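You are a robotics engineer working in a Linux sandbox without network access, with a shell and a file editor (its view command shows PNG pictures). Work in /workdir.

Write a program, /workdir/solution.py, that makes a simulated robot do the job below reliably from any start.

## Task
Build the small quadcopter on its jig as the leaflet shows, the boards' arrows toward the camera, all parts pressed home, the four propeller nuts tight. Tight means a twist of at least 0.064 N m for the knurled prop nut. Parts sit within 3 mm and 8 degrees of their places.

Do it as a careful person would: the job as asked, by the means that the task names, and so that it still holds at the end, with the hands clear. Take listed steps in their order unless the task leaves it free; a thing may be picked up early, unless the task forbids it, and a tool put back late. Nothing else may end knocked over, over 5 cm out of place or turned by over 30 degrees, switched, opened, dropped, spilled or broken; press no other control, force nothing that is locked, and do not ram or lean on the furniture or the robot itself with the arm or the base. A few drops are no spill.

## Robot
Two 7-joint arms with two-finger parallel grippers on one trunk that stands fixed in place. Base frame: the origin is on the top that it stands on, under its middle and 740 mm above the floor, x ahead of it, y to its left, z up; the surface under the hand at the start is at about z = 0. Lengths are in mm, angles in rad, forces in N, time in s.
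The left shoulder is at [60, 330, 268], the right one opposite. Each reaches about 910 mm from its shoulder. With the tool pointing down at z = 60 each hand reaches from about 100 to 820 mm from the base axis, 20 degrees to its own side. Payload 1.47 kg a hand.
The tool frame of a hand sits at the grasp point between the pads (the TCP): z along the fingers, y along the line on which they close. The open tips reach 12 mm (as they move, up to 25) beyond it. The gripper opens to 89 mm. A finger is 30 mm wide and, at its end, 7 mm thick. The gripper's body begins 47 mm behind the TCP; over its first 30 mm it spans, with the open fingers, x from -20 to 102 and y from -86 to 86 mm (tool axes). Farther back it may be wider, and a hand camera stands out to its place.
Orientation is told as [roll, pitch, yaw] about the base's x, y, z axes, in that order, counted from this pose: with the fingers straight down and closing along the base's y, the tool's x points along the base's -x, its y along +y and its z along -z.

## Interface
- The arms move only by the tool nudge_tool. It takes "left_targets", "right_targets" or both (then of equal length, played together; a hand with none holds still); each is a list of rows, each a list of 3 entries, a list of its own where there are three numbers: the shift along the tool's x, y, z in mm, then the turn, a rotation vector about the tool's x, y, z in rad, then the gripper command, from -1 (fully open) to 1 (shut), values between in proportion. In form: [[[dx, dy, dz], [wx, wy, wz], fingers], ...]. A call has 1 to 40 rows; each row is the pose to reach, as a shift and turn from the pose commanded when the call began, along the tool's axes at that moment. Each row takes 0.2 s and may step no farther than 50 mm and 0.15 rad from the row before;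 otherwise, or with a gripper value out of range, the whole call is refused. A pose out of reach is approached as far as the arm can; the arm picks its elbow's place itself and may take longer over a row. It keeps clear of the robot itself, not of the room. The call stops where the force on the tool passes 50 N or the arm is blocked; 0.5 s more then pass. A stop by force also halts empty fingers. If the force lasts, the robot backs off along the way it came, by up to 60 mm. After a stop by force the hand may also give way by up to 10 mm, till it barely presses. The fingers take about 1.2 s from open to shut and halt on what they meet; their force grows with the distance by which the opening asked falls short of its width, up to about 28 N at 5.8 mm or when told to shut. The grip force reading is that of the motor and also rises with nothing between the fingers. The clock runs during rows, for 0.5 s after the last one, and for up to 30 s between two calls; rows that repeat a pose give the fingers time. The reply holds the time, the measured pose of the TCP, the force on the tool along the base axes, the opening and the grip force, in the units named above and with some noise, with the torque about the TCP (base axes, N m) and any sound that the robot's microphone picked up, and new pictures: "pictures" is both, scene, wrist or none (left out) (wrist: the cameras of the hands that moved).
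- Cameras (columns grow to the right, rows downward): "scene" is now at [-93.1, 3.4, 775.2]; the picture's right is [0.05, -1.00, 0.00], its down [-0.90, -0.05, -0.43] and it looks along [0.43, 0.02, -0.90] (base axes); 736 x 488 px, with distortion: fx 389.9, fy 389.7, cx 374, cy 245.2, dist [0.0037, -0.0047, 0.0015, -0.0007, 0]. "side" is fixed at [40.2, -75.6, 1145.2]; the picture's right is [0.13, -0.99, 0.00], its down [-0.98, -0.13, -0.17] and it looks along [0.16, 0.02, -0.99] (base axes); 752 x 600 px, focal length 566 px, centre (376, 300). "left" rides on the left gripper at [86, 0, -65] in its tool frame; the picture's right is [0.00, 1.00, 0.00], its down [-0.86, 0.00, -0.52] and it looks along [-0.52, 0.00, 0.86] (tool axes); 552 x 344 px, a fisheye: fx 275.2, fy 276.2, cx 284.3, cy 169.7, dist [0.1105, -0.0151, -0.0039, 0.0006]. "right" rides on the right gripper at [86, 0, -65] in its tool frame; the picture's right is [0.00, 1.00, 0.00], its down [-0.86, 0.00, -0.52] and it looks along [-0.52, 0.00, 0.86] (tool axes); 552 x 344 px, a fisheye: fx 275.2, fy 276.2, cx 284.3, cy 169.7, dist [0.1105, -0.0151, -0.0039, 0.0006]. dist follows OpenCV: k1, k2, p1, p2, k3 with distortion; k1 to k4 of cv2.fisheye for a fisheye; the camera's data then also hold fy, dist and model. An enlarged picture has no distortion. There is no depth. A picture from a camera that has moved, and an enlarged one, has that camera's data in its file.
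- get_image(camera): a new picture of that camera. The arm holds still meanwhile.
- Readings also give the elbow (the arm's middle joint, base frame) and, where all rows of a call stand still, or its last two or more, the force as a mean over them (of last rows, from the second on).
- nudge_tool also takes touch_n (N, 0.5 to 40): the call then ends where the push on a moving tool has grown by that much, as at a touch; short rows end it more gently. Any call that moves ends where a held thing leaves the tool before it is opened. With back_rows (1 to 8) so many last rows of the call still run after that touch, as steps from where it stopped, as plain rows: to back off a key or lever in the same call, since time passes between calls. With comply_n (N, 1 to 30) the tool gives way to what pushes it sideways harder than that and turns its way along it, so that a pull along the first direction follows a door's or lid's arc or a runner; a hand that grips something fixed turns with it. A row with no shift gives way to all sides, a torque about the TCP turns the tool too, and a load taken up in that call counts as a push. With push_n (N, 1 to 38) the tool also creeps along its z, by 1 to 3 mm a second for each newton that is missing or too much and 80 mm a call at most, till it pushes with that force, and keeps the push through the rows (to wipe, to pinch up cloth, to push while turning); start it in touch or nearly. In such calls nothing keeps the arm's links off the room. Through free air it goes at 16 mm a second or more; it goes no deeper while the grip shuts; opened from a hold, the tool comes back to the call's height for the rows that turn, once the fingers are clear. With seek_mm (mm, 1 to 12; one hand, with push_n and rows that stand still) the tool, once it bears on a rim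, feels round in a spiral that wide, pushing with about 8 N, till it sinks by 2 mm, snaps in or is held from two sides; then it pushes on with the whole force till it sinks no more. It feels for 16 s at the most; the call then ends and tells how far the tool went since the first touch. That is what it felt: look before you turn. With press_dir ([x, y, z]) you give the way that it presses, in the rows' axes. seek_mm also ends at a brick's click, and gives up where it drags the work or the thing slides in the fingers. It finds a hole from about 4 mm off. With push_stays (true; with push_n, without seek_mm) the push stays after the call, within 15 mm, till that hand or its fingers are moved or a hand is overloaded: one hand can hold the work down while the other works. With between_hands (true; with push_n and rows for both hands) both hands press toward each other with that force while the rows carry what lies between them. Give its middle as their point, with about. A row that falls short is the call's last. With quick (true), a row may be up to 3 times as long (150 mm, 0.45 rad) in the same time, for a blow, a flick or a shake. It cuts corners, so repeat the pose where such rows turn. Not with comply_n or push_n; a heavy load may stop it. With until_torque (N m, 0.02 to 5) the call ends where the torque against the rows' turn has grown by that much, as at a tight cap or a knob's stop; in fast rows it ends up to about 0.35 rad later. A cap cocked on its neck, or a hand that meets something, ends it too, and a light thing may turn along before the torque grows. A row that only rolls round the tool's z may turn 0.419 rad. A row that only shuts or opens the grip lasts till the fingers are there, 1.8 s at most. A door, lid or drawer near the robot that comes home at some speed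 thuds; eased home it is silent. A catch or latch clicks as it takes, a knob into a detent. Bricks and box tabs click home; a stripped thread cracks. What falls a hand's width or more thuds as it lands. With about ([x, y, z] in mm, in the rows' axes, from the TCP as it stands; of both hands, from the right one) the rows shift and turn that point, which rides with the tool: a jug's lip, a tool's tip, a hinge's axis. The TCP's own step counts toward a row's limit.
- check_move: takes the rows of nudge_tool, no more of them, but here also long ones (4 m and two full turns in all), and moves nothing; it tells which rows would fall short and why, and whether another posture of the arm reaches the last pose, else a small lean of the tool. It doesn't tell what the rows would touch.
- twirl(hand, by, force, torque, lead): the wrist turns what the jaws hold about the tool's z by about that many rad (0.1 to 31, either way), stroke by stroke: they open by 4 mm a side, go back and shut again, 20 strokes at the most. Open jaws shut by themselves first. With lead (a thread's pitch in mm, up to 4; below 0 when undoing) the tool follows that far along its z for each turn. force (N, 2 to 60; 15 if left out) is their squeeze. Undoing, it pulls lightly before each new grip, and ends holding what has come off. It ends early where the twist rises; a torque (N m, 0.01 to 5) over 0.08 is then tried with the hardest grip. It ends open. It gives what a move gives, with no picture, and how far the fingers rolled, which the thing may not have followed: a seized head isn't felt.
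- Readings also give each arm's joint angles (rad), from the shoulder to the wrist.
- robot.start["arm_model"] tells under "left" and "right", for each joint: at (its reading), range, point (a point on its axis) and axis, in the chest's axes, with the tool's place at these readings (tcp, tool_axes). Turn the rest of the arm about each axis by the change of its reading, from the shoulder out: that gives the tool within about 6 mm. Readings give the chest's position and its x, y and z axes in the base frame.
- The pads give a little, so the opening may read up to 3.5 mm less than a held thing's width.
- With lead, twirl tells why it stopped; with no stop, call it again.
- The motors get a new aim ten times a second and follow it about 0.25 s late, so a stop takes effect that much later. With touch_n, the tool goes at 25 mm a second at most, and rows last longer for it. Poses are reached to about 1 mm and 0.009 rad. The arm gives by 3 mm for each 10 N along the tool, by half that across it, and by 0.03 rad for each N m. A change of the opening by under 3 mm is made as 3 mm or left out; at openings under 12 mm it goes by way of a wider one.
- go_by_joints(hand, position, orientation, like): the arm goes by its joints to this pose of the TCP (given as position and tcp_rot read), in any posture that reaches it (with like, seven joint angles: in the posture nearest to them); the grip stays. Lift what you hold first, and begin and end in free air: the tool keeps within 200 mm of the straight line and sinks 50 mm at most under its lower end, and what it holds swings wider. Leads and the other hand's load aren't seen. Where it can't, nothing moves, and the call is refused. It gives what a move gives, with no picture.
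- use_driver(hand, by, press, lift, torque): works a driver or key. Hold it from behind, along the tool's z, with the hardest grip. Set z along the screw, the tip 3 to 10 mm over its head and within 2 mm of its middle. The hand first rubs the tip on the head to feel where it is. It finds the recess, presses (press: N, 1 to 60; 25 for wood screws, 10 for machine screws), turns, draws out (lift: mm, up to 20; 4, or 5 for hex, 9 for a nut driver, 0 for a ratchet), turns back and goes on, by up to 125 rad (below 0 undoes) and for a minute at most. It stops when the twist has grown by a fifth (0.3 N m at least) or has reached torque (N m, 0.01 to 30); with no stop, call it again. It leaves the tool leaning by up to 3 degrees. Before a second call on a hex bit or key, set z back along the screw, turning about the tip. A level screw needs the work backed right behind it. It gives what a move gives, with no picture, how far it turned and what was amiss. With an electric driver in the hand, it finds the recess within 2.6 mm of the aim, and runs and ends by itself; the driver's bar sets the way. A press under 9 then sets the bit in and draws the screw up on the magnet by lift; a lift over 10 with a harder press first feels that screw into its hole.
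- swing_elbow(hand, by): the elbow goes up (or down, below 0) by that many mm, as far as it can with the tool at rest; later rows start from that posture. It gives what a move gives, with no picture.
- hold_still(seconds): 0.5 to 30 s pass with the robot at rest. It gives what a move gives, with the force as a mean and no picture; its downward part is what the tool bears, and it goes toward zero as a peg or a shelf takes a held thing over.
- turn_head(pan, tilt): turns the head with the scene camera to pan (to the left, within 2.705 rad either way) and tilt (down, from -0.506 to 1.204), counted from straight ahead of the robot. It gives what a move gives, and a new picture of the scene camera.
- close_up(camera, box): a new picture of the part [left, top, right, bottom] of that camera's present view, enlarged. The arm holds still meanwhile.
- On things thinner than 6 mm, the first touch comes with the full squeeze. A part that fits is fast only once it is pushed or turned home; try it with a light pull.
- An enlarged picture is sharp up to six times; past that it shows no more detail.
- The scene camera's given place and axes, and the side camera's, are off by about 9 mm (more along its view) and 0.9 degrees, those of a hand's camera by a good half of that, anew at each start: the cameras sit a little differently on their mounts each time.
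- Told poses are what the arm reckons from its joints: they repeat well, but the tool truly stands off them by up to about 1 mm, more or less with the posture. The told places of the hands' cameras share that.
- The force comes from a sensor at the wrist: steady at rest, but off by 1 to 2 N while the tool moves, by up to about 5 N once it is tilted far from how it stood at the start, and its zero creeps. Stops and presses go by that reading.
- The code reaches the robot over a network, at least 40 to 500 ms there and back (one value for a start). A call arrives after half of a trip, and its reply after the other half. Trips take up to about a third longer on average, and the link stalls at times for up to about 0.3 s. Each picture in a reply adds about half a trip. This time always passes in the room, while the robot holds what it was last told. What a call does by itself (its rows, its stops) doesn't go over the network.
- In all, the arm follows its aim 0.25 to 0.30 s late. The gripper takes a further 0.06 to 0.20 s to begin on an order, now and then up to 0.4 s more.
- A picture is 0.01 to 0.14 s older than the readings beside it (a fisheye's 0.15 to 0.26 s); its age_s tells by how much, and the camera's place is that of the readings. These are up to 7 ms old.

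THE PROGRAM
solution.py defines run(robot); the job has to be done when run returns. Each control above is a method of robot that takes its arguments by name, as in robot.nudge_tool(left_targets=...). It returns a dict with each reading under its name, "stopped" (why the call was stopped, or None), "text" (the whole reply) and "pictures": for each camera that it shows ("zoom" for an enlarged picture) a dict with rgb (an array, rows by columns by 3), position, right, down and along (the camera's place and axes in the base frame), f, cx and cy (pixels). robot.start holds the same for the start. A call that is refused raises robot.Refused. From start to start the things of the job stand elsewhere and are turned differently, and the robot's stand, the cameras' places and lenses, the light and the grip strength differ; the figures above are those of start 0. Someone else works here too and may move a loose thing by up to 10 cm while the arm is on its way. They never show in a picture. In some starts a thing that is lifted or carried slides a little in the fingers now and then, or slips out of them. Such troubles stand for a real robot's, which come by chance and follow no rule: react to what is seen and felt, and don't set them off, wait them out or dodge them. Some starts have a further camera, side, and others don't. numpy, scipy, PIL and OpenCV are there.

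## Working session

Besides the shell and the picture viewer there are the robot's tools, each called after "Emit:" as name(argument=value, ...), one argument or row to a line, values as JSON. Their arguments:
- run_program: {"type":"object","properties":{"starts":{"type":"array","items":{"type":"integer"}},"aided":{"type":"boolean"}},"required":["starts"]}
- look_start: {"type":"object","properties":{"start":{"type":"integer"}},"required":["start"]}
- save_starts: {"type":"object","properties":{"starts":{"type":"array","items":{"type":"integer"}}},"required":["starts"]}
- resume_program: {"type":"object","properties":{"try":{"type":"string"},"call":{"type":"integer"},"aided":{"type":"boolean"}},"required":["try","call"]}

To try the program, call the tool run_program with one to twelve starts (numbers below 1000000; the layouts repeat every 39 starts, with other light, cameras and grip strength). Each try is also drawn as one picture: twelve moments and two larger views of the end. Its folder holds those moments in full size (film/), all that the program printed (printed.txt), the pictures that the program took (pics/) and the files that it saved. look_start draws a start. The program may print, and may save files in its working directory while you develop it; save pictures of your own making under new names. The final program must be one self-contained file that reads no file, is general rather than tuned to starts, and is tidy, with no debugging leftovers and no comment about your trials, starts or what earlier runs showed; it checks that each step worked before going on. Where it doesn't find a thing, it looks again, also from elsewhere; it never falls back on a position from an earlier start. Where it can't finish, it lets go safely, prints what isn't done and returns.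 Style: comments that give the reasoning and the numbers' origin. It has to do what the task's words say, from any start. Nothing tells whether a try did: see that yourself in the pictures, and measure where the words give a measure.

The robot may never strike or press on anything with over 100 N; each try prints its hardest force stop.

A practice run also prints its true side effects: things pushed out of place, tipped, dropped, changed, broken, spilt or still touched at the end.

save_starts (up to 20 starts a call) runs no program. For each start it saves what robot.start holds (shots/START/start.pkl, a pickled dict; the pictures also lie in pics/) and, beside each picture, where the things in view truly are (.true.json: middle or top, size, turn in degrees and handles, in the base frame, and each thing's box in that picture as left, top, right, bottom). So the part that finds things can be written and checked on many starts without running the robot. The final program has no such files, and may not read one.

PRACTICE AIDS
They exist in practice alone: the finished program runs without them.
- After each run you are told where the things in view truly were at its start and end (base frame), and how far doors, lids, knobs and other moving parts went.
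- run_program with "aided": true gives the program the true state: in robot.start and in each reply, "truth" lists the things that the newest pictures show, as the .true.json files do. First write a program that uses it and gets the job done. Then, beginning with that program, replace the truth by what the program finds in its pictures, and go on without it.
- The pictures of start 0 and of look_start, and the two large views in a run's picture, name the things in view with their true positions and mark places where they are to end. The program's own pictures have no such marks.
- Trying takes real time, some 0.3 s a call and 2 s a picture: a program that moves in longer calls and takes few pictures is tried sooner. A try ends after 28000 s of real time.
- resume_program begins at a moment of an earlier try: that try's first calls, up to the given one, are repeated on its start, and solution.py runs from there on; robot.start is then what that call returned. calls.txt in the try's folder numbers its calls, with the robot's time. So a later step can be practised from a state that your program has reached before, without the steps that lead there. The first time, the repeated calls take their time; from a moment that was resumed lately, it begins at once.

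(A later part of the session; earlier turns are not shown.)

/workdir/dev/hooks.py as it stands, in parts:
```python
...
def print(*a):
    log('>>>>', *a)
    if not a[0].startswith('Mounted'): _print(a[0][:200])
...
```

```bash
cd /workdir && cat src/60_seeing.py
```

```text
# ---------------------------------------------------------------------------------------------
# Looking: the head's camera finds things, the hands' cameras measure them.
# ---------------------------------------------------------------------------------------------

LOOK_HEIGHT = 135           # of the TCP for a look from above


class Lookout:
    """Keeps the Room up to date."""

    def __init__(self, robot, mover):
        self.robot, self.mover, self.room = robot, mover, None
        self.head_view = None
        self.scene_correction, self.scene_wood = np.eye(4), WOOD_RATIOS
        self.unexplored = np.zeros((0, 3))  # points of the table that no camera has made out
        self.dismissed = []                 # sightings that a close look did not bear out
        self.dropped = None                 # (kind, place) of a part that has left the fingers
        self.lost = set()                   # kinds of which a missing part may lie anyhow

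    # The first look round

    def scene_tiles(self, points, count):
        """count by count overlapping enlargements of where the head sees these points."""
        pixels = self.head_view.project(points)
        low, high = np.clip([pixels.min(0), pixels.max(0)], 0, self.head_view.size)
        step = (high - low) / (count + 0.25)
        corners = (low + step * index for index in itertools.product(range(count), repeat=2))
        boxes = (np.r_[corner, np.minimum(corner + 1.25 * step, high)] for corner in corners)
        return [self.robot.close_up(camera="scene", box=box.tolist())["pictures"]["zoom"] for box in boxes]

    def spot_frame(self):
        """Finds the frame with the head's camera, turning the head if need be.

        Gives its pose, the whole picture and an enlarged one of the frame.
        """
        pan, tilt = self.robot.start["head pan, tilt"]
        for more_pan, more_tilt in ((0, 0), (0, -0.25), (0.6, -0.1), (-0.6, -0.1)):
            picture = self.robot.turn_head(pan=pan + more_pan, tilt=tilt + more_tilt)["pictures"]["scene"]
            self.scene_wood = wood_colour(picture["rgb"])[2]
            self.head_view = View(picture, wood=self.scene_wood)
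            doubled = dict(picture, rgb=cv2.resize(picture["rgb"], None, fx=2, fy=2, interpolation=cv2.INTER_CUBIC),
                           **{key: 2 * picture[key] for key in ("f", "cx", "cy")})
            rough = find_frame(View(doubled, wood=self.scene_wood))[1]
            if rough is not None:
                enlarged, = self.scene_tiles(carry(rough, ring_of(140, 0)), 1)
                merit, frame = find_frame(View(enlarged, wood=self.scene_wood))
                if merit > LEAST_MERIT:
                    return frame, picture, enlarged
        raise Trouble("the frame is not to be seen")

    def survey(self):
        """Finds the frame, the leaflet and the parts."""
        mover = self.mover
        mover.stand_aside()
        rough, picture, enlarged = self.spot_frame()
        bases = [arm.kin.base for arm in mover.arms]
        self.room = mover.room = Room(rough, self.head_view, bases)
        for arm in mover.arms:
            mover.travel(arm, mover.parking(arm))
        tiles = self.scene_tiles(self.room.table_points(40), 3)
        self.take_up(min(mover.arms, key=lambda arm: mover.arm_cost(arm, rough)))
        # The frame as the hand measured it tells how the head's camera is off.
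        view, frame = View(enlarged), self.room.frame
        start = rough @ turn(z=np.pi * (frame[:3, 0] @ rough[:3, 0] < 0))
        seen = refine([view], FRAME, frame, (6, 6, 9, 0.012, 0.012, 0.012), view.pose, start, (3, 2, 1.5, 1, 1, 0.7))
        self.scene_correction = frame @ inverse(seen.pose)
        self.head_view = View(picture, self.scene_correction)
        self.room = mover.room = Room(frame, self.head_view, bases)
        self.take_in_scene(tiles)

    def frame_shots(self, arm, height, angles):
        """(tool pose, picture) of the frame with the hand turned by each of these angles."""
        place, shots = self.room.frame[:3, 3], []
        above = shift(*place[:2], height) @ turn(z=np.arctan2(*(place - arm.kin.base)[1::-1]))
        for angle, aside in zip(angles, (35, -35, 35, -35)):
            tools = (above @ shift(-nearer, aside) @ turn(z=angle + np.pi) @ FINGERS_DOWN for nearer in (0, 50, 100))
            for tool in (tool for tool in tools if self.mover.workable(arm, tool, arm.opening)):
                with contextlib.suppress(Trouble):
                    self.mover.travel(arm, tool)
                    shots.append((arm.pose, arm.photo(place, 120)))
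                    break
        return shots

    def take_up(self, arm):
        """Makes this the working arm. The first time, finds how its camera sits, and the frame.

        Four pictures with the hand turned tell the two apart; where they fail, four more are taken.
        """
        room = self.room
        self.mover.use(arm)
        if arm.frame is None:
            shots, shape = self.frame_shots(arm, 160, (-2.3, -0.8, 0.8, 2.3)), room.assembly()
            found = (hand_eye(shots, shape, room.frame)
                     or hand_eye(shots + self.frame_shots(arm, 210, (1.8, 0.4, -0.4, -1.8)), shape, room.frame))
            if found is None:
                raise Trouble(f"the {arm.side} hand's camera cannot make out the frame")
            arm.mount, arm.frame = found
            arm.wood = np.median([wood_colour(picture["rgb"])[2] for _, picture in shots], axis=0)
        room.frame = arm.frame

    # Keeping track of the loose parts

    def fallen_sightings(self, view, kind):
        """A part that has fallen may lie on any face, and also on the jig, the rack or another part."""
        room, things = self.room, spatial.KDTree(self.room.cloud())

        def sift(places):
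            for place, rise in itertools.product(places, range(0, 60, 10)):
                place = place + (view.eye - place) * rise / (view.eye - place)[2]
                if room.on_table(place[None], or_jig=True)[0] and (rise == 0 or things.query([*place[:2], rise])[0] < 7):
                    yield place

        ignored = view.covered(room.leaflet + room.plinths + view.screens, 1) | view.speckled(room.look_alikes(kind), 2)
        found = sightings(view, kind, kind.faces(), sift, ignored)
        for part in found:
            part.fallen = True
            # Among other things, chance likenesses are commoner.
            if kind.lowest(part.pose) > 5 or not room.on_table(part.centre()[None])[0]:
                part.merit = (part.merit + LEAST_MERIT) / 2
        if found and kind.radius > 25:
            # A large part that lies tilted matches poorly, so the best sighting counts in any case.
            best = max(found, key=lambda part: part.merit)
            best.merit = max(best.merit, 1.01 * LEAST_MERIT)
        return found

    def take_in(self, views, kinds, barred):
        """Looks for these kinds in the views, and forgets parts that are not where they were."""
        room, shown = self.room, []
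        found = [part for view in views for kind in self.lost for part in self.fallen_sightings(view, kind)]
        masks = [room.masked(view) for view in views]
        for (view, masked), part in itertools.product(zip(views, masks), room.loose):
            if not part.fallen and view.lookup(~masked, part.cloud()[::10]).mean() > 0.8:
                merit, pose = locate(view, part.kind, swivelled(part.kind, part.pose, (-0.1, 0, 0.1)), 12)
                found.append(Part(part.kind, pose, merit))
                shown.append(part)
        room.loose = [part for part in room.loose if part not in shown]
        kinds = {*kinds, *(part.kind for part in found if part.merit < 0.5)}
        for kind, (view, masked) in itertools.product(KINDS, zip(views, masks)):
            if kind in kinds and kind not in self.lost and room.needed(kind):
                found += sightings(view, kind, kind.rests,
                                   lambda places: places[room.on_table(places) & ~view.lookup(masked, places)])
        # A large part that convinces goes first, since a patch on it may look like a small one.
        for part in sorted(found, key=lambda part: -part.merit - (part.merit > FAIR_MERIT and part.kind.radius > 25)):
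            rivals = room.loose + [other for other in barred if other.kind is part.kind]
            if (part.merit > LEAST_MERIT and room.on_table(part.centre()[None], part.fallen)[0]
                    and not any(overlap(part, other) for other in rivals)):
                room.add(part)

    def take_in_scene(self, tiles):
        room = self.room
        views = [View(picture, self.scene_correction, wood=self.scene_wood) for picture in tiles]
        self.take_in(views, KINDS, self.dismissed)
        room.overviews, room.last_sight = [room.sight(view) for view in views], None
        points = room.table_points(12)
        self.unexplored = points[~np.any([view.lookup(room.known(view), points) for view in views], axis=0)]

    def look_down_on(self, point, dislike, height=LOOK_HEIGHT):
        """Brings a hand camera over a point and gives its arm. dislike rates a place of the camera."""
        mover, options = self.mover, []
        for arm, yaw, back in itertools.product(mover.arms, np.arange(16) * np.pi / 8, (0, 60, -50, 125)):
            tool = shift(point[0], point[1], height) @ turn(z=yaw) @ FINGERS_DOWN @ shift(back)
            eye = (tool @ HAND_CAMERA)[:3, 3]
            # A camera that stands back looks between the fingers.
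            opening = max(arm.opening, 50) if back > 0 else arm.opening
            if not self.room.hidden(np.array([point]), eye)[0]:
                options.append((mover.arm_cost(arm, tool) + abs(back) / 40 + dislike(eye), arm, tool, opening))
        possible = ((arm, tool, opening) for _, arm, tool, opening in sorted(options, key=lambda option: option[0])
                    if self.room.clearance(carry(tool, mover.hand_points(opening))) > 15
                    and mover.workable(arm, tool, opening))
        for arm, tool, opening in itertools.islice(possible, 4):
            try:
                self.take_up(arm)
                mover.travel(arm, tool)
                if opening > arm.opening:
                    arm.set_opening(opening)
                return arm
            except Trouble as trouble:
                print(f"Trying another view: {trouble}.")
        raise Trouble("no hand camera gets there")

    def look_round(self, arm, point, radius, kind):
        view = arm.view(point, radius)
        self.take_in([view], [kind] + self.room.wanting(), [part for part in self.dismissed if part.fallen])
        self.room.last_sight = self.room.sight(view)
        return view

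    def explore(self, kind):
        """Looks with a hand at a patch of table that has not been made out; large and near ones first."""
        room, points = self.room, self.unexplored
        sizes = spatial.KDTree(points).query_ball_point(points, 40, return_length=True)
        aim = points[np.argmax(sizes - np.linalg.norm(points - room.frame[:3, 3], axis=1) / 8)]
        apart = np.linalg.norm(points - aim, axis=1)
        done = apart < 110
        try:
            arm = self.look_down_on(aim, lambda eye: 30 * room.hidden(points[done], eye).mean(), height=220)
            view = self.look_round(arm, aim, 160, kind)
            # A part at the edge of what is hidden may show too little of itself.
            blocked = ~view.shows(view.project(points)) | room.hidden(points, view.eye, view.screens)
            done &= (apart < 25) | (spatial.KDTree(points[blocked]).query(points)[0] > 20)
        except Trouble as trouble:
            print(f"A patch of the table stays unseen: {trouble}.")
        self.unexplored = points[~done]

    def trace(self):
        """Looks for a part that has just fallen, from two sides. It may have bounced or rolled 170 mm."""
        if self.dropped is None:
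            return
        (kind, place), self.dropped, eyes = self.dropped, None, []
        self.lost.add(kind)
        with contextlib.suppress(Trouble):
            for _ in range(2):
                arm = self.look_down_on(place, lambda eye: -sum(np.linalg.norm(eye - other) for other in eyes) / 20, 220)
                eyes.append(self.look_round(arm, place, 170, kind).eye)
        with contextlib.suppress(Hopeless):
            self.find(kind, place)

    def find(self, kind, dropped_at=None):
        """A loose part of this kind, measured; or the one that was dropped at that place.

        If none is known, the head looks again. Then come the doubtful sightings, and the patches
        of the table that the head cannot make out; and all that once more, for a part that lies anyhow.
        """
        def rank(part):
            if dropped_at is not None:
                return np.linalg.norm(part.centre() - dropped_at) / 5 - 100 * part.merit
            return mover.arm_cost(mover.active or mover.arms[0], part.pose) - 100 * min(part.merit, 0.7 + part.fallen)

        mover, room, scans = self.mover, self.room, 0
        for _ in range(80):
            known = [part for part in room.loose if part.kind is kind
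                     and (part.fallen or (dropped_at is None and (scans or part.merit > FAIR_MERIT)))]
            if known:
                try:
                    part = self.examine(min(known, key=rank))
                except Trouble as trouble:
                    print(f"Looking on: {trouble}.")
                    continue
                room.loose = [other for other in room.loose if not other.fallen or other.merit > SURE_MERIT]
                self.lost.intersection_update(room.wanting())
                return part
            if scans and len(self.unexplored):
                self.explore(kind)
            elif scans < 2:
                if scans:
                    self.dismissed, self.lost = [], self.lost | {kind}
                mover.use(None)
                self.take_in_scene(self.scene_tiles(room.table_points(40), 3))
                scans += 1
            else:
                break
        raise Hopeless(f"no {kind.name} is to be seen")

    def examine(self, part):
        """Measures a loose part and its surroundings from close by; gives it as it is now."""
        if part.measured:
            return part
        kind, place, views = part.kind, part.centre(), []
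        try:
            arm = self.look_down_on(place, self.dislike_for(part, []))
            if not part.fallen:
                self.look_round(arm, place, 110, kind)
                found = [other for other in self.room.loose
                         if other.kind is kind and (other.merit > FAIR_MERIT or kind is ANTENNA)
                         and np.linalg.norm(other.centre() - place) < 25]
                if not found:
                    raise Trouble(f"the {kind.name} is not where it was seen")
                part = found[0]
            for _ in range(4):
                if views:
                    arm = self.look_down_on(part.centre(), self.dislike_for(part, views))
                views.append(arm.view(part.centre(), kind.radius + (32 if part.fallen else 10)))
                part.measured = measure(part, views)
                if part.measured:
                    break
            else:
                raise Trouble(f"the {kind.name} cannot be made out")
        except Trouble:
            self.dismissed.append(part)
            self.room.loose = [other for other in self.room.loose if other is not part and (
                other.kind is not kind or np.linalg.norm(other.centre() - part.centre()) > 25)]
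            raise
        if part.fallen:
            part.merit = 1.0
            self.room.loose = [other for other in self.room.loose if other is part or not overlap(part, other)]
            self.look_round(arm, part.centre(), 110, kind)
        return part

    def dislike_for(self, part, views):
        """A look should show the whole part, and another one another side.

        The LED of a lying receiver may be on any of its four narrow faces, which show on a slant.
        """
        centre, cloud = part.centre(), part.cloud()[::20]
        faces = np.vstack([part.pose[:3, 1:3].T, -part.pose[:3, 1:3].T])

        def dislike(eye):
            sights = unit(np.array([eye] + [view.eye for view in views]) - centre)
            cost = 40 * self.room.hidden(cloud, eye).mean()
            cost += 2 * np.exp(1.5 * unit(sights[1:, :2]) @ unit(sights[0, :2])).sum()
            if part.kind is RECEIVER and part.is_lying():
                cost += 10 * np.clip((0.4 - (sights @ faces.T).max(0)) / 0.2, 0, 1).sum()
            return cost
        return dislike
```

```bash
cd /workdir && sed -n 1,140p runs/034_start80/calls.txt | awk '{printf "%s | ", $0} NR%6==0 {print ""}'; ls runs/034_start80/pics | head -120 | tr '\n' ' '; tail -n +60 runs/034_start80/printed.txt | uniq -c | head -20
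```

```text
1 1.3 s nudge_tool | 2 4.6 s go_by_joints | 3 8.0 s go_by_joints | 4 9.3 s nudge_tool | 5 12.5 s go_by_joints | 6 15.7 s go_by_joints | 
7 16.9 s turn_head | 8 18.0 s close_up | 9 18.8 s close_up | 10 19.1 s close_up | 11 19.4 s close_up | 12 19.7 s close_up | 
13 20.0 s close_up | 14 20.3 s close_up | 15 20.6 s close_up | 16 20.9 s close_up | 17 21.2 s close_up | 18 23.1 s nudge_tool | 
19 26.4 s go_by_joints | 20 29.6 s go_by_joints | 21 31.5 s nudge_tool | 22 31.7 s close_up | 23 35.5 s go_by_joints | 24 35.7 s close_up | 
25 38.4 s go_by_joints | 26 38.6 s close_up | 27 41.6 s go_by_joints | 28 41.8 s close_up | 29 64.6 s go_by_joints | 30 64.8 s close_up | 
31 68.5 s close_up | 32 70.1 s nudge_tool | 33 71.9 s nudge_tool | 34 72.1 s check_move | 35 73.4 s nudge_tool | 36 73.6 s close_up | 
37 74.7 s nudge_tool | 38 77.4 s nudge_tool | 39 79.0 s nudge_tool | 40 80.3 s nudge_tool | 41 81.7 s nudge_tool | 42 84.9 s go_by_joints | 
43 87.0 s nudge_tool | 44 87.2 s close_up | 45 90.1 s nudge_tool | 46 95.3 s nudge_tool | 47 96.3 s nudge_tool | 48 97.8 s nudge_tool | 
49 99.3 s nudge_tool | 50 99.5 s close_up | 51 112.1 s go_by_joints | 52 113.4 s nudge_tool | 53 113.6 s close_up | 54 120.5 s nudge_tool | 
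55 120.7 s close_up | 56 125.3 s go_by_joints | 57 125.5 s close_up | 58 128.8 s go_by_joints | 59 128.9 s close_up | 60 147.2 s go_by_joints | 
61 147.4 s close_up | 62 166.5 s nudge_tool | 63 166.7 s close_up | 64 171.1 s go_by_joints | 65 171.3 s close_up | 66 174.0 s go_by_joints | 
67 174.2 s close_up | 68 193.3 s go_by_joints | 69 193.5 s close_up | 70 213.8 s go_by_joints | 71 216.4 s go_by_joints | 72 217.5 s nudge_tool | 
73 217.7 s close_up | 74 218.1 s close_up | 75 218.4 s close_up | 76 218.7 s close_up | 77 219.0 s close_up | 78 219.3 s close_up | 
79 219.6 s close_up | 80 219.9 s close_up | 81 220.2 s close_up | 82 239.5 s go_by_joints | 83 242.5 s go_by_joints | 84 243.6 s nudge_tool | 
85 243.9 s close_up | 86 248.4 s go_by_joints | 87 248.6 s close_up | 88 251.8 s go_by_joints | 89 251.9 s close_up | 90 269.6 s go_by_joints | 
91 269.8 s close_up | 92 297.8 s go_by_joints | 93 298.1 s close_up | 94 298.8 s check_move | 95 305.1 s go_by_joints | 96 305.3 s close_up | 
97 306.0 s check_move | 98 311.1 s go_by_joints | 99 313.2 s go_by_joints | 100 313.4 s close_up | 101 330.8 s go_by_joints | 102 330.9 s close_up | 
103 352.5 s nudge_tool | 104 354.2 s go_by_joints | 105 356.4 s go_by_joints | 106 359.1 s go_by_joints | 107 361.5 s go_by_joints | 108 364.1 s go_by_joints | 
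109 364.2 s close_up | 110 367.2 s go_by_joints | 111 367.4 s close_up | 112 370.2 s go_by_joints | 113 370.4 s close_up | 114 373.4 s go_by_joints | 
115 373.6 s close_up | 116 382.7 s go_by_joints | 117 382.9 s close_up | 118 385.5 s go_by_joints | 119 385.7 s close_up | 120 387.8 s go_by_joints | 
121 388.0 s close_up | 122 390.5 s go_by_joints | 123 390.7 s close_up | 124 404.3 s go_by_joints | 125 404.5 s close_up | 126 407.5 s go_by_joints | 
127 407.7 s close_up | 128 410.4 s go_by_joints | 129 410.6 s close_up | 130 413.6 s go_by_joints | 131 413.8 s close_up | 132 424.6 s go_by_joints | 
133 424.8 s close_up | 134 427.4 s go_by_joints | 135 427.6 s close_up | 136 429.8 s go_by_joints | 137 430.0 s close_up | 138 432.5 s go_by_joints | 
139 432.7 s close_up | 140 449.4 s go_by_joints | 000_left.json 000_left.png 000_right.json 000_right.png 000_scene.json 000_scene.png 000_side.json 000_side.png 009_scene.json 009_scene.png 010_zoom.json 010_zoom.png 011_zoom.json 011_zoom.png 012_zoom.json 012_zoom.png 013_zoom.json 013_zoom.png 014_zoom.json 014_zoom.png 015_zoom.json 015_zoom.png 016_zoom.json 016_zoom.png 017_zoom.json 017_zoom.png 018_zoom.json 018_zoom.png 019_zoom.json 019_zoom.png 026_zoom.json 026_zoom.png 029_zoom.json 029_zoom.png 031_zoom.json 031_zoom.png 034_zoom.json 034_zoom.png 037_zoom.json 037_zoom.png 038_zoom.json 038_zoom.png 044_zoom.json 044_zoom.png 054_zoom.json 054_zoom.png 062_zoom.json 062_zoom.png 066_zoom.json 066_zoom.png 069_zoom.json 069_zoom.png 071_zoom.json 071_zoom.png 074_zoom.json 074_zoom.png 077_zoom.json 077_zoom.png 080_zoom.json 080_zoom.png 082_zoom.json 082_zoom.png 084_zoom.json 084_zoom.png 087_zoom.json 087_zoom.png 092_zoom.json 092_zoom.png 093_zoom.json 093_zoom.png 094_zoom.json 094_zoom.png 095_zoom.json 095_zoom.png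 096_zoom.json 096_zoom.png 097_zoom.json 097_zoom.png 098_zoom.json 098_zoom.png 099_zoom.json 099_zoom.png 100_zoom.json 100_zoom.png 1029_zoom.json 1029_zoom.png 1037_zoom.json 1037_zoom.png 1042_zoom.json 1042_zoom.png 1046_zoom.json 1046_zoom.png 1047_zoom.json 1047_zoom.png 105_zoom.json 105_zoom.png 1077_zoom.json 1077_zoom.png 107_zoom.json 107_zoom.png 1086_zoom.json 1086_zoom.png 1091_zoom.json 1091_zoom.png 1095_zoom.json 1095_zoom.png 1096_zoom.json 1096_zoom.png 109_zoom.json 109_zoom.png 1126_zoom.json 1126_zoom.png 1128_zoom.json 1128_zoom.png 112_zoom.json 112_zoom.png 1130_zoom.json 1130_zoom.png 1132_zoom.json 1132_zoom.png       2 Trying another view: the right hand's camera cannot make out the frame.
      1 A patch of the table stays unseen: no hand camera gets there.
      2 Looking on: the speed control board cannot be made out.
      3 The speed control board did not go down; leading it on anew.
      1 Mounted: speed control board at x 0, y 0 of the frame.
      1 Mounted: flight control board at x 0, y 0 of the frame.
      1 Mounted: video board at x 0, y 0 of the frame.
      1 Mounted: receiver at x -60, y 0 of the frame.
      1 Mounted: camera at x 66, y 0 of the frame.
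      1 Mounted: antenna at x -88, y 0 of the frame.
      1 Mounted: guard at x 60, y 66 of the frame.
      1 Trying anew: the guard has moved.
      3 Looking on: the guard is not where it was seen.
      1 Trying anew: the guard was stopped on its way down.
      4 Looking on: the guard is not where it was seen.
      1 Mounted: guard at x 60, y -66 of the frame.
      2 Looking on: the guard is not where it was seen.
      1 Mounted: guard at x -60, y -66 of the frame.
      1 Mounted: guard at x -60, y 66 of the frame.
      1 Mounted: teal propeller at x 60, y 66 of the frame.
```

```bash
cd /workdir && cat src/70_planning.py
```

```text
# ---------------------------------------------------------------------------------------------
# Choosing how to take a part and where to set it.
# ---------------------------------------------------------------------------------------------

MARGINS = (5.0, 0.0), (2.5, 3.0)    # room for each finger beside the part, and what it costs
RELEASE_MARGIN = 2.5
EASY_COST = 14                      # beyond it, a way round by a free spot of the table is weighed too
SKEW_COST = 8
FINISHED_RADIUS = 135               # of the quadcopter with its guards
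ANTENNA_HEAD = 58.2                 # from the antenna's foot to the middle of its head, where it is taken

# pose: the tool's, in the part's axes. width: the part's, between the pads.
# let_go, rest: the part's pose over its goal as the fingers open, and as it then comes to lie.
Grip = collections.namedtuple("Grip", "cost pose width let_go rest", defaults=(np.eye(4), np.eye(4)))


def finger_pose(width, x, z, tilt):
    """The tool's pose with the +x corner of its tips at (x, 0, z), tilted about y."""
    return shift(x, 0, z) @ turn(y=tilt) @ FINGERS_DOWN @ shift(FINGER_HALF_WIDTH, 0, -tip_reach(width))


def sides_as_it_lies(part):
    """The level pose on the table under where the part is taken, and its sides (see Kind) about that."""
    kind = part.kind
    if not part.is_lying() or not part.lies_about(kind.rests[0], 0.5) or lean(kind.rests[0]) == 0:
        return np.eye(4), kind.sides
    foot = shift(kind.cloud[:, 0].max(), 0, ANTENNA_HEAD if kind is ANTENNA else kind.middle[2]) @ turn(y=-np.pi / 2)
    return foot, all_round(2 if kind is ANTENNA else 4, kind.sides[0][1], 0.9)


def upright_grips(part):
    """The grips from straight above. The receiver sits so near a standoff that some take it off centre."""
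    foot, sides = sides_as_it_lies(part)
    return [Grip(0.2 * abs(aside) + (width - sides[0][1]) / 15,
                 foot @ turn(z=angle) @ finger_pose(width, FINGER_HALF_WIDTH + aside, tips, 0), width)
            for angle, width, tips in sides for aside in ((0, -2.5, 2.5) if part.kind is RECEIVER else (0,))]


def fetching_grips(part):
    """All grips that serve to fetch a part from an awkward place, as by an arm's base or the head's post.

    They may be tilted, off centre, or askew, so that the part turns as the pads close on it.
    """
    foot, sides = sides_as_it_lies(part)
    ways = [((width - sides[0][1]) / 15, foot @ turn(z=angle), width, tips) for angle, width, tips in sides]
    for angle in np.arange(24) * np.pi / 12:
        x, y, _ = carry(inverse(foot @ turn(z=angle)), part.kind.cloud).T
        y = y[np.abs(x) < FINGER_HALF_WIDTH + 2]
        if np.ptp(y) < 1.5 * sides[0][1] and all(abs(wrap(angle - side[0])) > 0.1 for side in sides):
            ways.append((SKEW_COST, foot @ turn(z=angle) @ shift(y=(y.min() + y.max()) / 2), np.ceil(np.ptp(y)), 1.2))
    # A tilted finger is centred on the part 5 mm above its low corner.
    grips = upright_grips(part) + [
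        Grip(cost + 12 * tilt + 12 * aside / sides[0][1],
             middle @ finger_pose(width, 5 / np.tan(2 * tilt) + aside, tips, tilt) @ turn(z=flip), width)
        for (cost, middle, width, tips), tilt, aside, flip
        in itertools.product(ways, (0.2, 0.35, 0.5, 0.65, 0.85), (0, 6, 11, 15), (0, np.pi))
        if aside < (sides[0][1] / 2 - 2 if cost < SKEW_COST else 7)]
    rest = part.kind.grounded(part.kind.rests[0]) if lean(foot) else np.eye(4)
    return [grip._replace(let_go=rest, rest=rest) for grip in grips]


def raising_grips():
    """The grips on the lying antenna's head from which the hand can raise it; slant is the tool's angle from its axis."""
    depth, width = ANTENNA.cloud[:, 0].max() - 0.8, ANTENNA.sides[0][1]
    return [Grip(5 * (slant - 0.55),
                 finger_pose(width, depth, ANTENNA_HEAD - depth / np.tan(2 * slant), -slant) @ turn(z=flip), width)
            for slant in (0.55, 0.68) for flip in (0, np.pi)]


def landings(kind, axes):
    """(cost, let_go, rest) for the poses at which a part that is turned about the y of these axes may be let go.

    It rolls over its lowest edge to where its middle is lowest, which has to be sure by 9 degrees and more.
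    """
    def rolled(i):
        lower = min(range(max(0, i - 1), min(len(poses), i + 2)), key=lambda i: carry(poses[i], kind.middle)[2])
        return i if lower == i else rolled(lower)

    angles = np.arange(-9, 190, 3)
    poses = [kind.grounded(turn(y=angle) @ inverse(axes)) for angle in np.radians(angles)]
    ends = np.array([rolled(i) for i in range(len(poses))])
    for i in np.flatnonzero(np.isin(angles, (0, 12, 24, 39, 66, 72, 90, 102, 114, 180))):
        leeway = np.abs(angles - angles[i])[ends != ends[i]].min(initial=90)
        if leeway > 9:
            let_go, rest = poses[i], poses[ends[i]]
            edge = kind.cloud[carry(let_go, kind.cloud)[:, 2].argmin()]
            yield (300 / leeway ** 2 + 3 * (lean(let_go) - lean(rest)) ** 2,
                   shift((carry(rest, edge) - carry(let_go, edge))[0]) @ let_go, rest)


def turning_grips(part):
    """The grips that turn a part toward how it should lie, about the level line on which the fingers close.

    The hand tilts one way to take it and the other way to set it down, so both corners of the tips
    come near the table and the pads bite only so deep. A part may take two turns.
    """
    def awry(pose):
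        return abs(lean(pose) - lean(kind.rests[0]) * (kind is ANTENNA))

    kind, grips = part.kind, []
    for spin in np.arange(0, 6.28, np.pi / 2 if kind.period else np.pi / 4):
        axes = turn(z=spin)
        points, (x, y, z) = kind.cloud @ axes[:3, :3], (part.pose @ axes)[2, :3]
        now, width = np.arctan2(-x, z), round(np.ptp(points[:, 1]), 1)
        if abs(y) > 0.45 or -3 < now < -0.1 or width > 70:
            continue
        # Where the pads touch it; of its two sides, the one with less of that counts.
        patch = min((points[side > side.max() - 0.3] for side in (points[:, 1], -points[:, 1])), key=len)
        middle = shift(patch[:, 0].mean(), points[:, 1].max() - width / 2, patch[:, 2].mean())
        hand, tip = hand_model(width + 10, width)[1], tip_reach(width)
        for (cost, let_go, rest), tilt, aside, flip in itertools.product(
                landings(kind, axes), np.arange(-1, 1.1, 0.125), (0, -5, 5, -8.5, 8.5, -12, 12, -15, 15), (0, np.pi)):
            tool = middle @ turn(y=tilt - now) @ FINGERS_DOWN @ turn(z=flip) @ shift(aside, 0, -tip)
            ends = [shift(z=-kind.lowest(part.pose)) @ part.pose @ axes @ tool, let_go @ axes @ tool]
            tilts = np.array([np.pi - lean(end) for end in ends])
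            if tilts.max() > 1.35:
                continue
            across, _, along = carry(inverse(tool), patch).T
            depth = min([along.max() - tip + 3, 12] + [(carry(end, hand)[:, 2].min() - 0.8) / -end[2, 2] for end in ends])
            # The pads end 1.3 mm short of the tips.
            bite = np.minimum(tip + depth - 1.3 - along, 2 * (FINGER_HALF_WIDTH - np.abs(across))).max()
            if bite > 3:
                cost += 20 / min(bite, 10) + 0.1 * abs(aside) + 2 * tilts @ tilts
                cost += 12 * (awry(rest) > 0.3) * (1 + 2 * (awry(rest) > awry(part.pose) - 0.7))
                grips.append(Grip(cost, axes @ tool @ shift(z=depth), width, let_go, rest))
    return grips


def snatching_grips(part):
    """The last resort for a part that has fallen into a corner: the pads close on its middle from any side.

    It turns to fit them, so it is let go a little above the table and has to be measured anew.
    """
    cloud, grips, let_go = part.cloud(), [], shift(z=4) @ part.kind.grounded(part.pose)
    for yaw, tilt, roll, aside, depth in itertools.product(
            np.arange(24) * np.pi / 12, (0, -0.35, 0.35, -0.7, 0.7), (0, -0.2, 0.2), (0, -7, 7, -13, 13), (0, 3)):
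        tips = shift(*part.centre()) @ turn(z=yaw) @ turn(y=tilt) @ turn(x=roll) @ FINGERS_DOWN @ shift(aside, 0, depth)
        x, y, z = carry(inverse(tips), cloud).T
        y = y[(np.abs(x) < FINGER_HALF_WIDTH + 2) & (z < 2)]
        width = np.ceil(np.ptp(y))
        if width < min(70, 2 * part.kind.sides[0][1]):
            cost = 12 * width / part.kind.sides[0][1] + 4 * abs(tilt) + 20 * abs(roll) + 0.3 * abs(aside) - 2 * depth
            tool = tips @ shift(0, (y.min() + y.max()) / 2, -tip_reach(width))
            grips.append(Grip(cost, inverse(part.pose) @ tool, width, let_go, let_go))
    return grips


class Move:
    """An arm takes a part with a grip, opened by margin a side, and sets it on a spot."""

    def __init__(self, cost, arm, part, grip, margin, spot):
        self.cost, self.arm, self.part, self.margin, self.spot = cost, arm, part, margin, spot
        self.kind, self.grip, self.width = part.kind, grip.pose, grip.width
        self.taken = grip.pose              # the grip before the part could slide in the fingers
        self.goal = spot @ grip.let_go      # the part's pose as the fingers open
        self.after = spot @ grip.rest       # and once it has come to rest
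        self.seat = self.on_frame = None    # for a move onto the frame: the goal in the frame's axes


class Planner:
    def __init__(self, mover):
        self.mover, self.room = mover, mover.room

    def picks(self, part, grips):
        """(cost, arm, grip, margin) for each way to take a part, the cheapest first.

        Weighing the risk takes time, so it waits till a way comes up. The result can be copied.
        """
        mover, room, pose = self.mover, self.room, part.pose
        cloud = room.cloud_near(part.centre(), [part])
        ways = list(itertools.product(grips, MARGINS, mover.arms))
        queue = sorted((grip.cost + dearer + mover.arm_cost(arm, pose @ grip.pose), False, i)
                       for i, (grip, (_, dearer), arm) in enumerate(ways))

        def in_order():
            while queue and queue[0][0] < np.inf:
                cost, weighed, i = heapq.heappop(queue)
                grip, (margin, _), arm = ways[i]
                tool, opening = pose @ grip.pose, grip.width + 2 * margin
                if not weighed:
                    heapq.heappush(queue, (cost + room.risk(tool, opening, grip.width, cloud), True, i))
                elif mover.workable(arm, tool, opening):
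                    yield cost, arm, grip, margin
        return itertools.tee(in_order(), 1)[0]

    def best_move(self, part, picks, goals):
        """The cheapest move of a part to one of these poses, which lie at one place; or None."""
        mover, room, known, best, rivals = self.mover, self.room, {}, None, 0
        cloud = room.cloud_near(goals[0][:3, 3], [part])

        def setting_cost(arm, grip, goal):
            tool = goal @ grip.let_go @ grip.pose
            key = grip.width, *np.rint(tool[:3] * [20, 20, 20, 1]).ravel()
            if key not in known:
                known[key] = room.risk(tool, grip.width + 2 * RELEASE_MARGIN, grip.width, cloud)
            return known[key] + mover.arm_cost(arm, tool) - ARM_CHANGE_COST * (arm is not mover.active)

        for cost, arm, grip, margin in itertools.islice(copy.copy(picks), 60):
            if best and (cost > best.cost or rivals > 5):
                break
            rivals += best is not None
            for more, goal in sorted(((setting_cost(arm, grip, goal), goal) for goal in goals), key=lambda e: e[0]):
                if cost + more >= (best.cost if best else np.inf):
                    break
                if mover.workable(arm, goal @ grip.let_go @ grip.pose, grip.width + 2 * RELEASE_MARGIN):
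                    best = Move(cost + more, arm, part, grip, margin, goal)
        return best

    def to_seat(self, part, seat):
        """The move onto a seat. The antenna is taken on a slant, so that the hand can raise it."""
        grips = raising_grips() if part.kind is ANTENNA else upright_grips(part)
        if part.kind is DECK:
            # Only fingers that close across it fit into its pocket afterwards.
            grips = [grip for grip in grips if grip.width == DECK.sides[0][1]]
        move = self.best_move(part, self.picks(part, grips), [self.room.frame @ pose for pose in seat.poses])
        if move:
            move.seat, move.on_frame = seat, inverse(self.room.frame) @ move.goal
        return move

    def free_spots(self, part):
        """The table's roomiest spots in easy reach, apart from one another."""
        mover, room = self.mover, self.room
        points = room.table_points(12)
        taken = np.vstack([points[~room.seen_free(points)]] + [other.cloud()[::10] for other in room.likely()])
        from_frame = np.linalg.norm(points - room.frame[:3, 3], axis=1)
        roominess = np.min([spatial.KDTree(taken[:, :2]).query(points[:, :2])[0], from_frame - FINISHED_RADIUS]
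                           + [solid.distance(points) for solid in room.rack.values()]
                           + [solid.distance(points) - 60 for solid in room.tall], axis=0)
        costs = from_frame / 100 - np.minimum(roominess, part.kind.radius + 45) / 8
        # Beside and behind the head's post the arms hardly get through.
        costs[(roominess < part.kind.radius + 12) | (points[:, 0] < 140)] = np.inf
        for i in np.flatnonzero(costs < np.inf):
            costs[i] += min(mover.arm_cost(arm, shift(*points[i])) for arm in mover.arms)
        for _ in range(5):
            spot = points[costs.argmin()]
            if costs.min() < np.inf:
                yield spot * [1, 1, 0]
            costs[np.linalg.norm(points - spot, axis=1) < 90] = np.inf

    def to_table(self, part, grips, onward=lambda pose: 0):
        """A move to a free spot. onward tells what it costs to go on from the part's pose there."""
        picks, best = self.picks(part, grips), None
        if next(copy.copy(picks), None) is None:
            return None
        spots = [[shift(*spot) @ turn(z=angle) for angle in np.arange(12) * np.pi / 6] for spot in self.free_spots(part)]
        # The spots take turns, each time with the part turned another way.
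        for count, goals in enumerate(spots * 12):
            move = self.best_move(part, picks, goals) if goals else None
            goals[:] = [goal for goal in goals if move and goal is not move.spot]
            if move:
                more = onward(move.after)
                move.cost += more
                if move.cost < (best.cost if best else np.inf):
                    best = move
                if more < EASY_COST or (best and count > 8):
                    break
        return best

    def direct_move(self, part, seat):
        """The move to the seat, or the one that turns the part if it has to be turned first."""
        def onward(pose):
            # A part that is still awry after its turn has to be seen before more is planned.
            return self.cost_from(part, pose, seat) if Part(part.kind, pose).is_ready() else 0

        return self.to_seat(part, seat) if part.is_ready() else self.to_table(part, turning_grips(part), onward)

    def cost_from(self, part, pose, seat):
        """What the way to its seat would cost if the part lay at this pose."""
        now, part.pose = part.pose, pose
        move = self.direct_move(part, seat)
        part.pose = now
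        return move.cost if move else np.inf

    def next_move(self, part, seat, attempt):
        """The move that brings a part to its seat, or nearer to that; or None.

        A detour has to gain more with each attempt, lest the part wander from spot to spot.
        """
        move = self.direct_move(part, seat)
        if move is None or move.cost > EASY_COST:
            detour = self.to_table(part, fetching_grips(part), lambda pose: self.cost_from(part, pose, seat))
            if detour and (move is None or detour.cost < move.cost - 6 - 4 * attempt):
                move = detour
        return move

    def neighbours(self, part, within):
        """The loose parts that lie within that many mm of this one, seen from above; the nearest first."""
        tree = spatial.KDTree(part.cloud()[:, :2])
        gaps = [(tree.query(other.cloud()[:, :2], distance_upper_bound=within)[0].min(), other)
                for other in self.room.likely() if other is not part and self.room.needed(other.kind)]
        return [other for gap, other in sorted(gaps, key=lambda entry: entry[0]) if gap < within]

    def crowding(self, seat):
        """The loose parts that a part on this seat would touch or shut in."""
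        future = Part(seat.kind, self.room.frame @ seat.poses[0])
        touched, near = self.neighbours(future, 4), self.neighbours(future, 25)
        self.room.mounted.append(Part(seat.kind, seat.poses[0]))
        crowded = [other for other in near
                   if other in touched or not any(self.picks(other, upright_grips(other)))]
        self.room.mounted.pop()
        return crowded
```

```bash
cd /workdir && cat mont.py; P=runs/034_start80/pics; python3 mont.py v/m80.png 4 $P/044_zoom.png $P/054_zoom.png $P/062_zoom.png $P/066_zoom.png $P/069_zoom.png $P/071_zoom.png $P/074_zoom.png $P/077_zoom.png $P/080_zoom.png $P/082_zoom.png $P/084_zoom.png $P/087_zoom.png
```

```text
import sys,cv2,numpy as np
out,cols=sys.argv[1],int(sys.argv[2])
ims=[cv2.imread(f) for f in sys.argv[3:]]
h=max(i.shape[0] for i in ims); w=max(i.shape[1] for i in ims)
o=[]
for f,i in zip(sys.argv[3:],ims):
    c=np.zeros((h,w,3),np.uint8); c[:i.shape[0],:i.shape[1]]=i; cv2.putText(c,f.split('/')[-1][:-4],(4,14),0,.45,(0,255,255),1); o.append(c)
while len(o)%cols: o.append(o[0]*0)
cv2.imwrite(out,np.vstack([np.hstack(o[i:i+cols]) for i in range(0,len(o),cols)]))
```

View /workdir/v/m80.png

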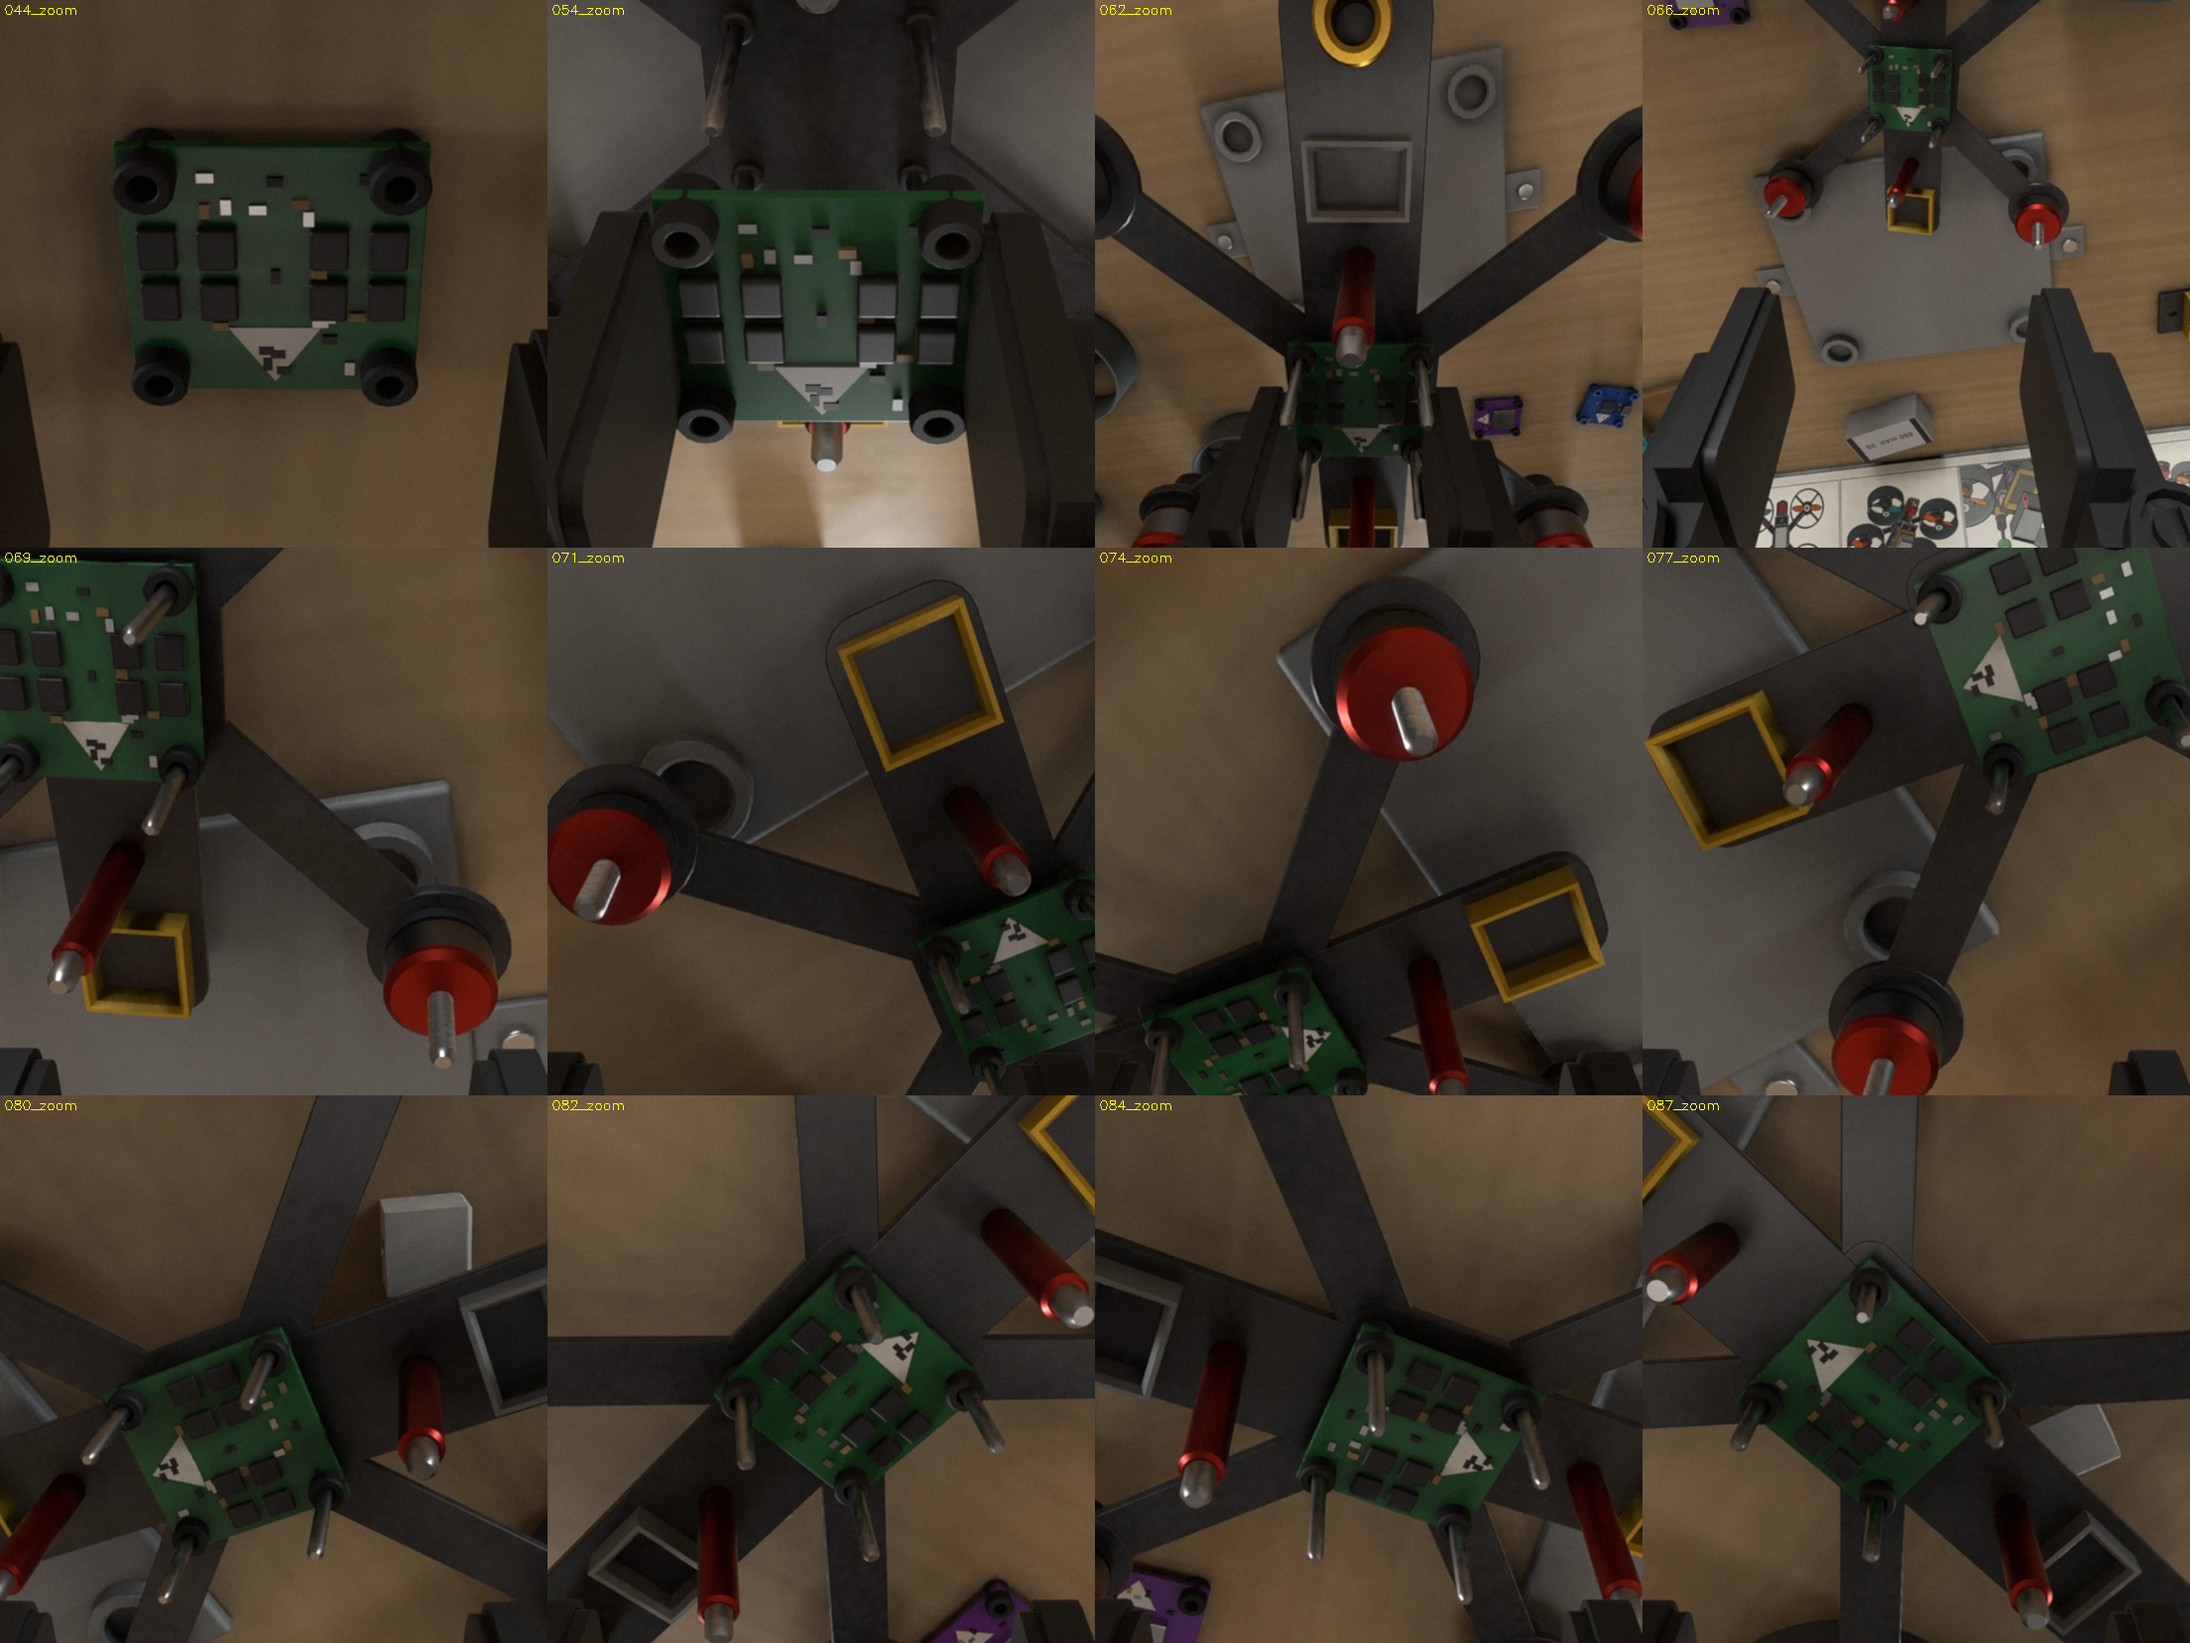

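```bash
cd /workdir && P=runs/034_start107/pics; ls $P/*.png | sed 's/.*\///' | sort -n | tail -32 | tr '\n' ' '; F=$(ls $P/*.png | sed 's/.*\///' | sort -n | tail -18 | sed "s#^#$P/#"); python3 - $F <<'E'
import sys,cv2,numpy as np
fs=sys.argv[1:]
o=[]
for f in fs:
    i=cv2.resize(cv2.imread(f),(330,330),interpolation=cv2.INTER_AREA); i=np.clip(i*1.5,0,255).astype(np.uint8); cv2.putText(i,f.split('/')[-1][:-4],(4,14),0,.45,(0,255,255),1); o.append(i)
while len(o)%6: o.append(o[0]*0)
cv2.imwrite('v/m107.png',np.vstack([np.hstack(o[i:i+6]) for i in range(0,len(o),6)]))
E
cat > mm.py <<'E'
import sys,cv2,numpy as np,glob,os
# mm.py run from to [size cols]
run,a,b=sys.argv[1],int(sys.argv[2]),int(sys.argv[3]); S=int(sys.argv[4]) if len(sys.argv)>4 else 300; C=int(sys.argv[5]) if len(sys.argv)>5 else 6
fs=sorted((f for f in glob.glob(f'runs/{run}/pics/*.png') if a<=int(os.path.basename(f).split('_')[0])<=b),key=lambda f:int(os.path.basename(f).split('_')[0]))
o=[]
for f in fs:
    i=cv2.resize(cv2.imread(f),(S,S),interpolation=cv2.INTER_AREA); i=np.clip(i*1.5,0,255).astype(np.uint8); cv2.putText(i,f.split('/')[-1][:-9],(4,14),0,.5,(0,255,255),1); o.append(i)
while len(o)%C: o.append(o[0]*0)
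cv2.imwrite('v/mm.png',np.vstack([np.hstack(o[i:i+C]) for i in range(0,len(o),C)])); print(len(fs))
E
```

```text
242_zoom.png 245_zoom.png 249_zoom.png 252_zoom.png 253_zoom.png 267_zoom.png 276_zoom.png 284_zoom.png 285_zoom.png 290_zoom.png 299_zoom.png 305_zoom.png 309_zoom.png 310_zoom.png 315_zoom.png 328_zoom.png 337_zoom.png 338_zoom.png 343_zoom.png 352_zoom.png 356_zoom.png 360_zoom.png 365_zoom.png 369_zoom.png 373_zoom.png 382_zoom.png 390_zoom.png 391_zoom.png 396_zoom.png 405_zoom.png 409_zoom.png 414_zoom.png 
```

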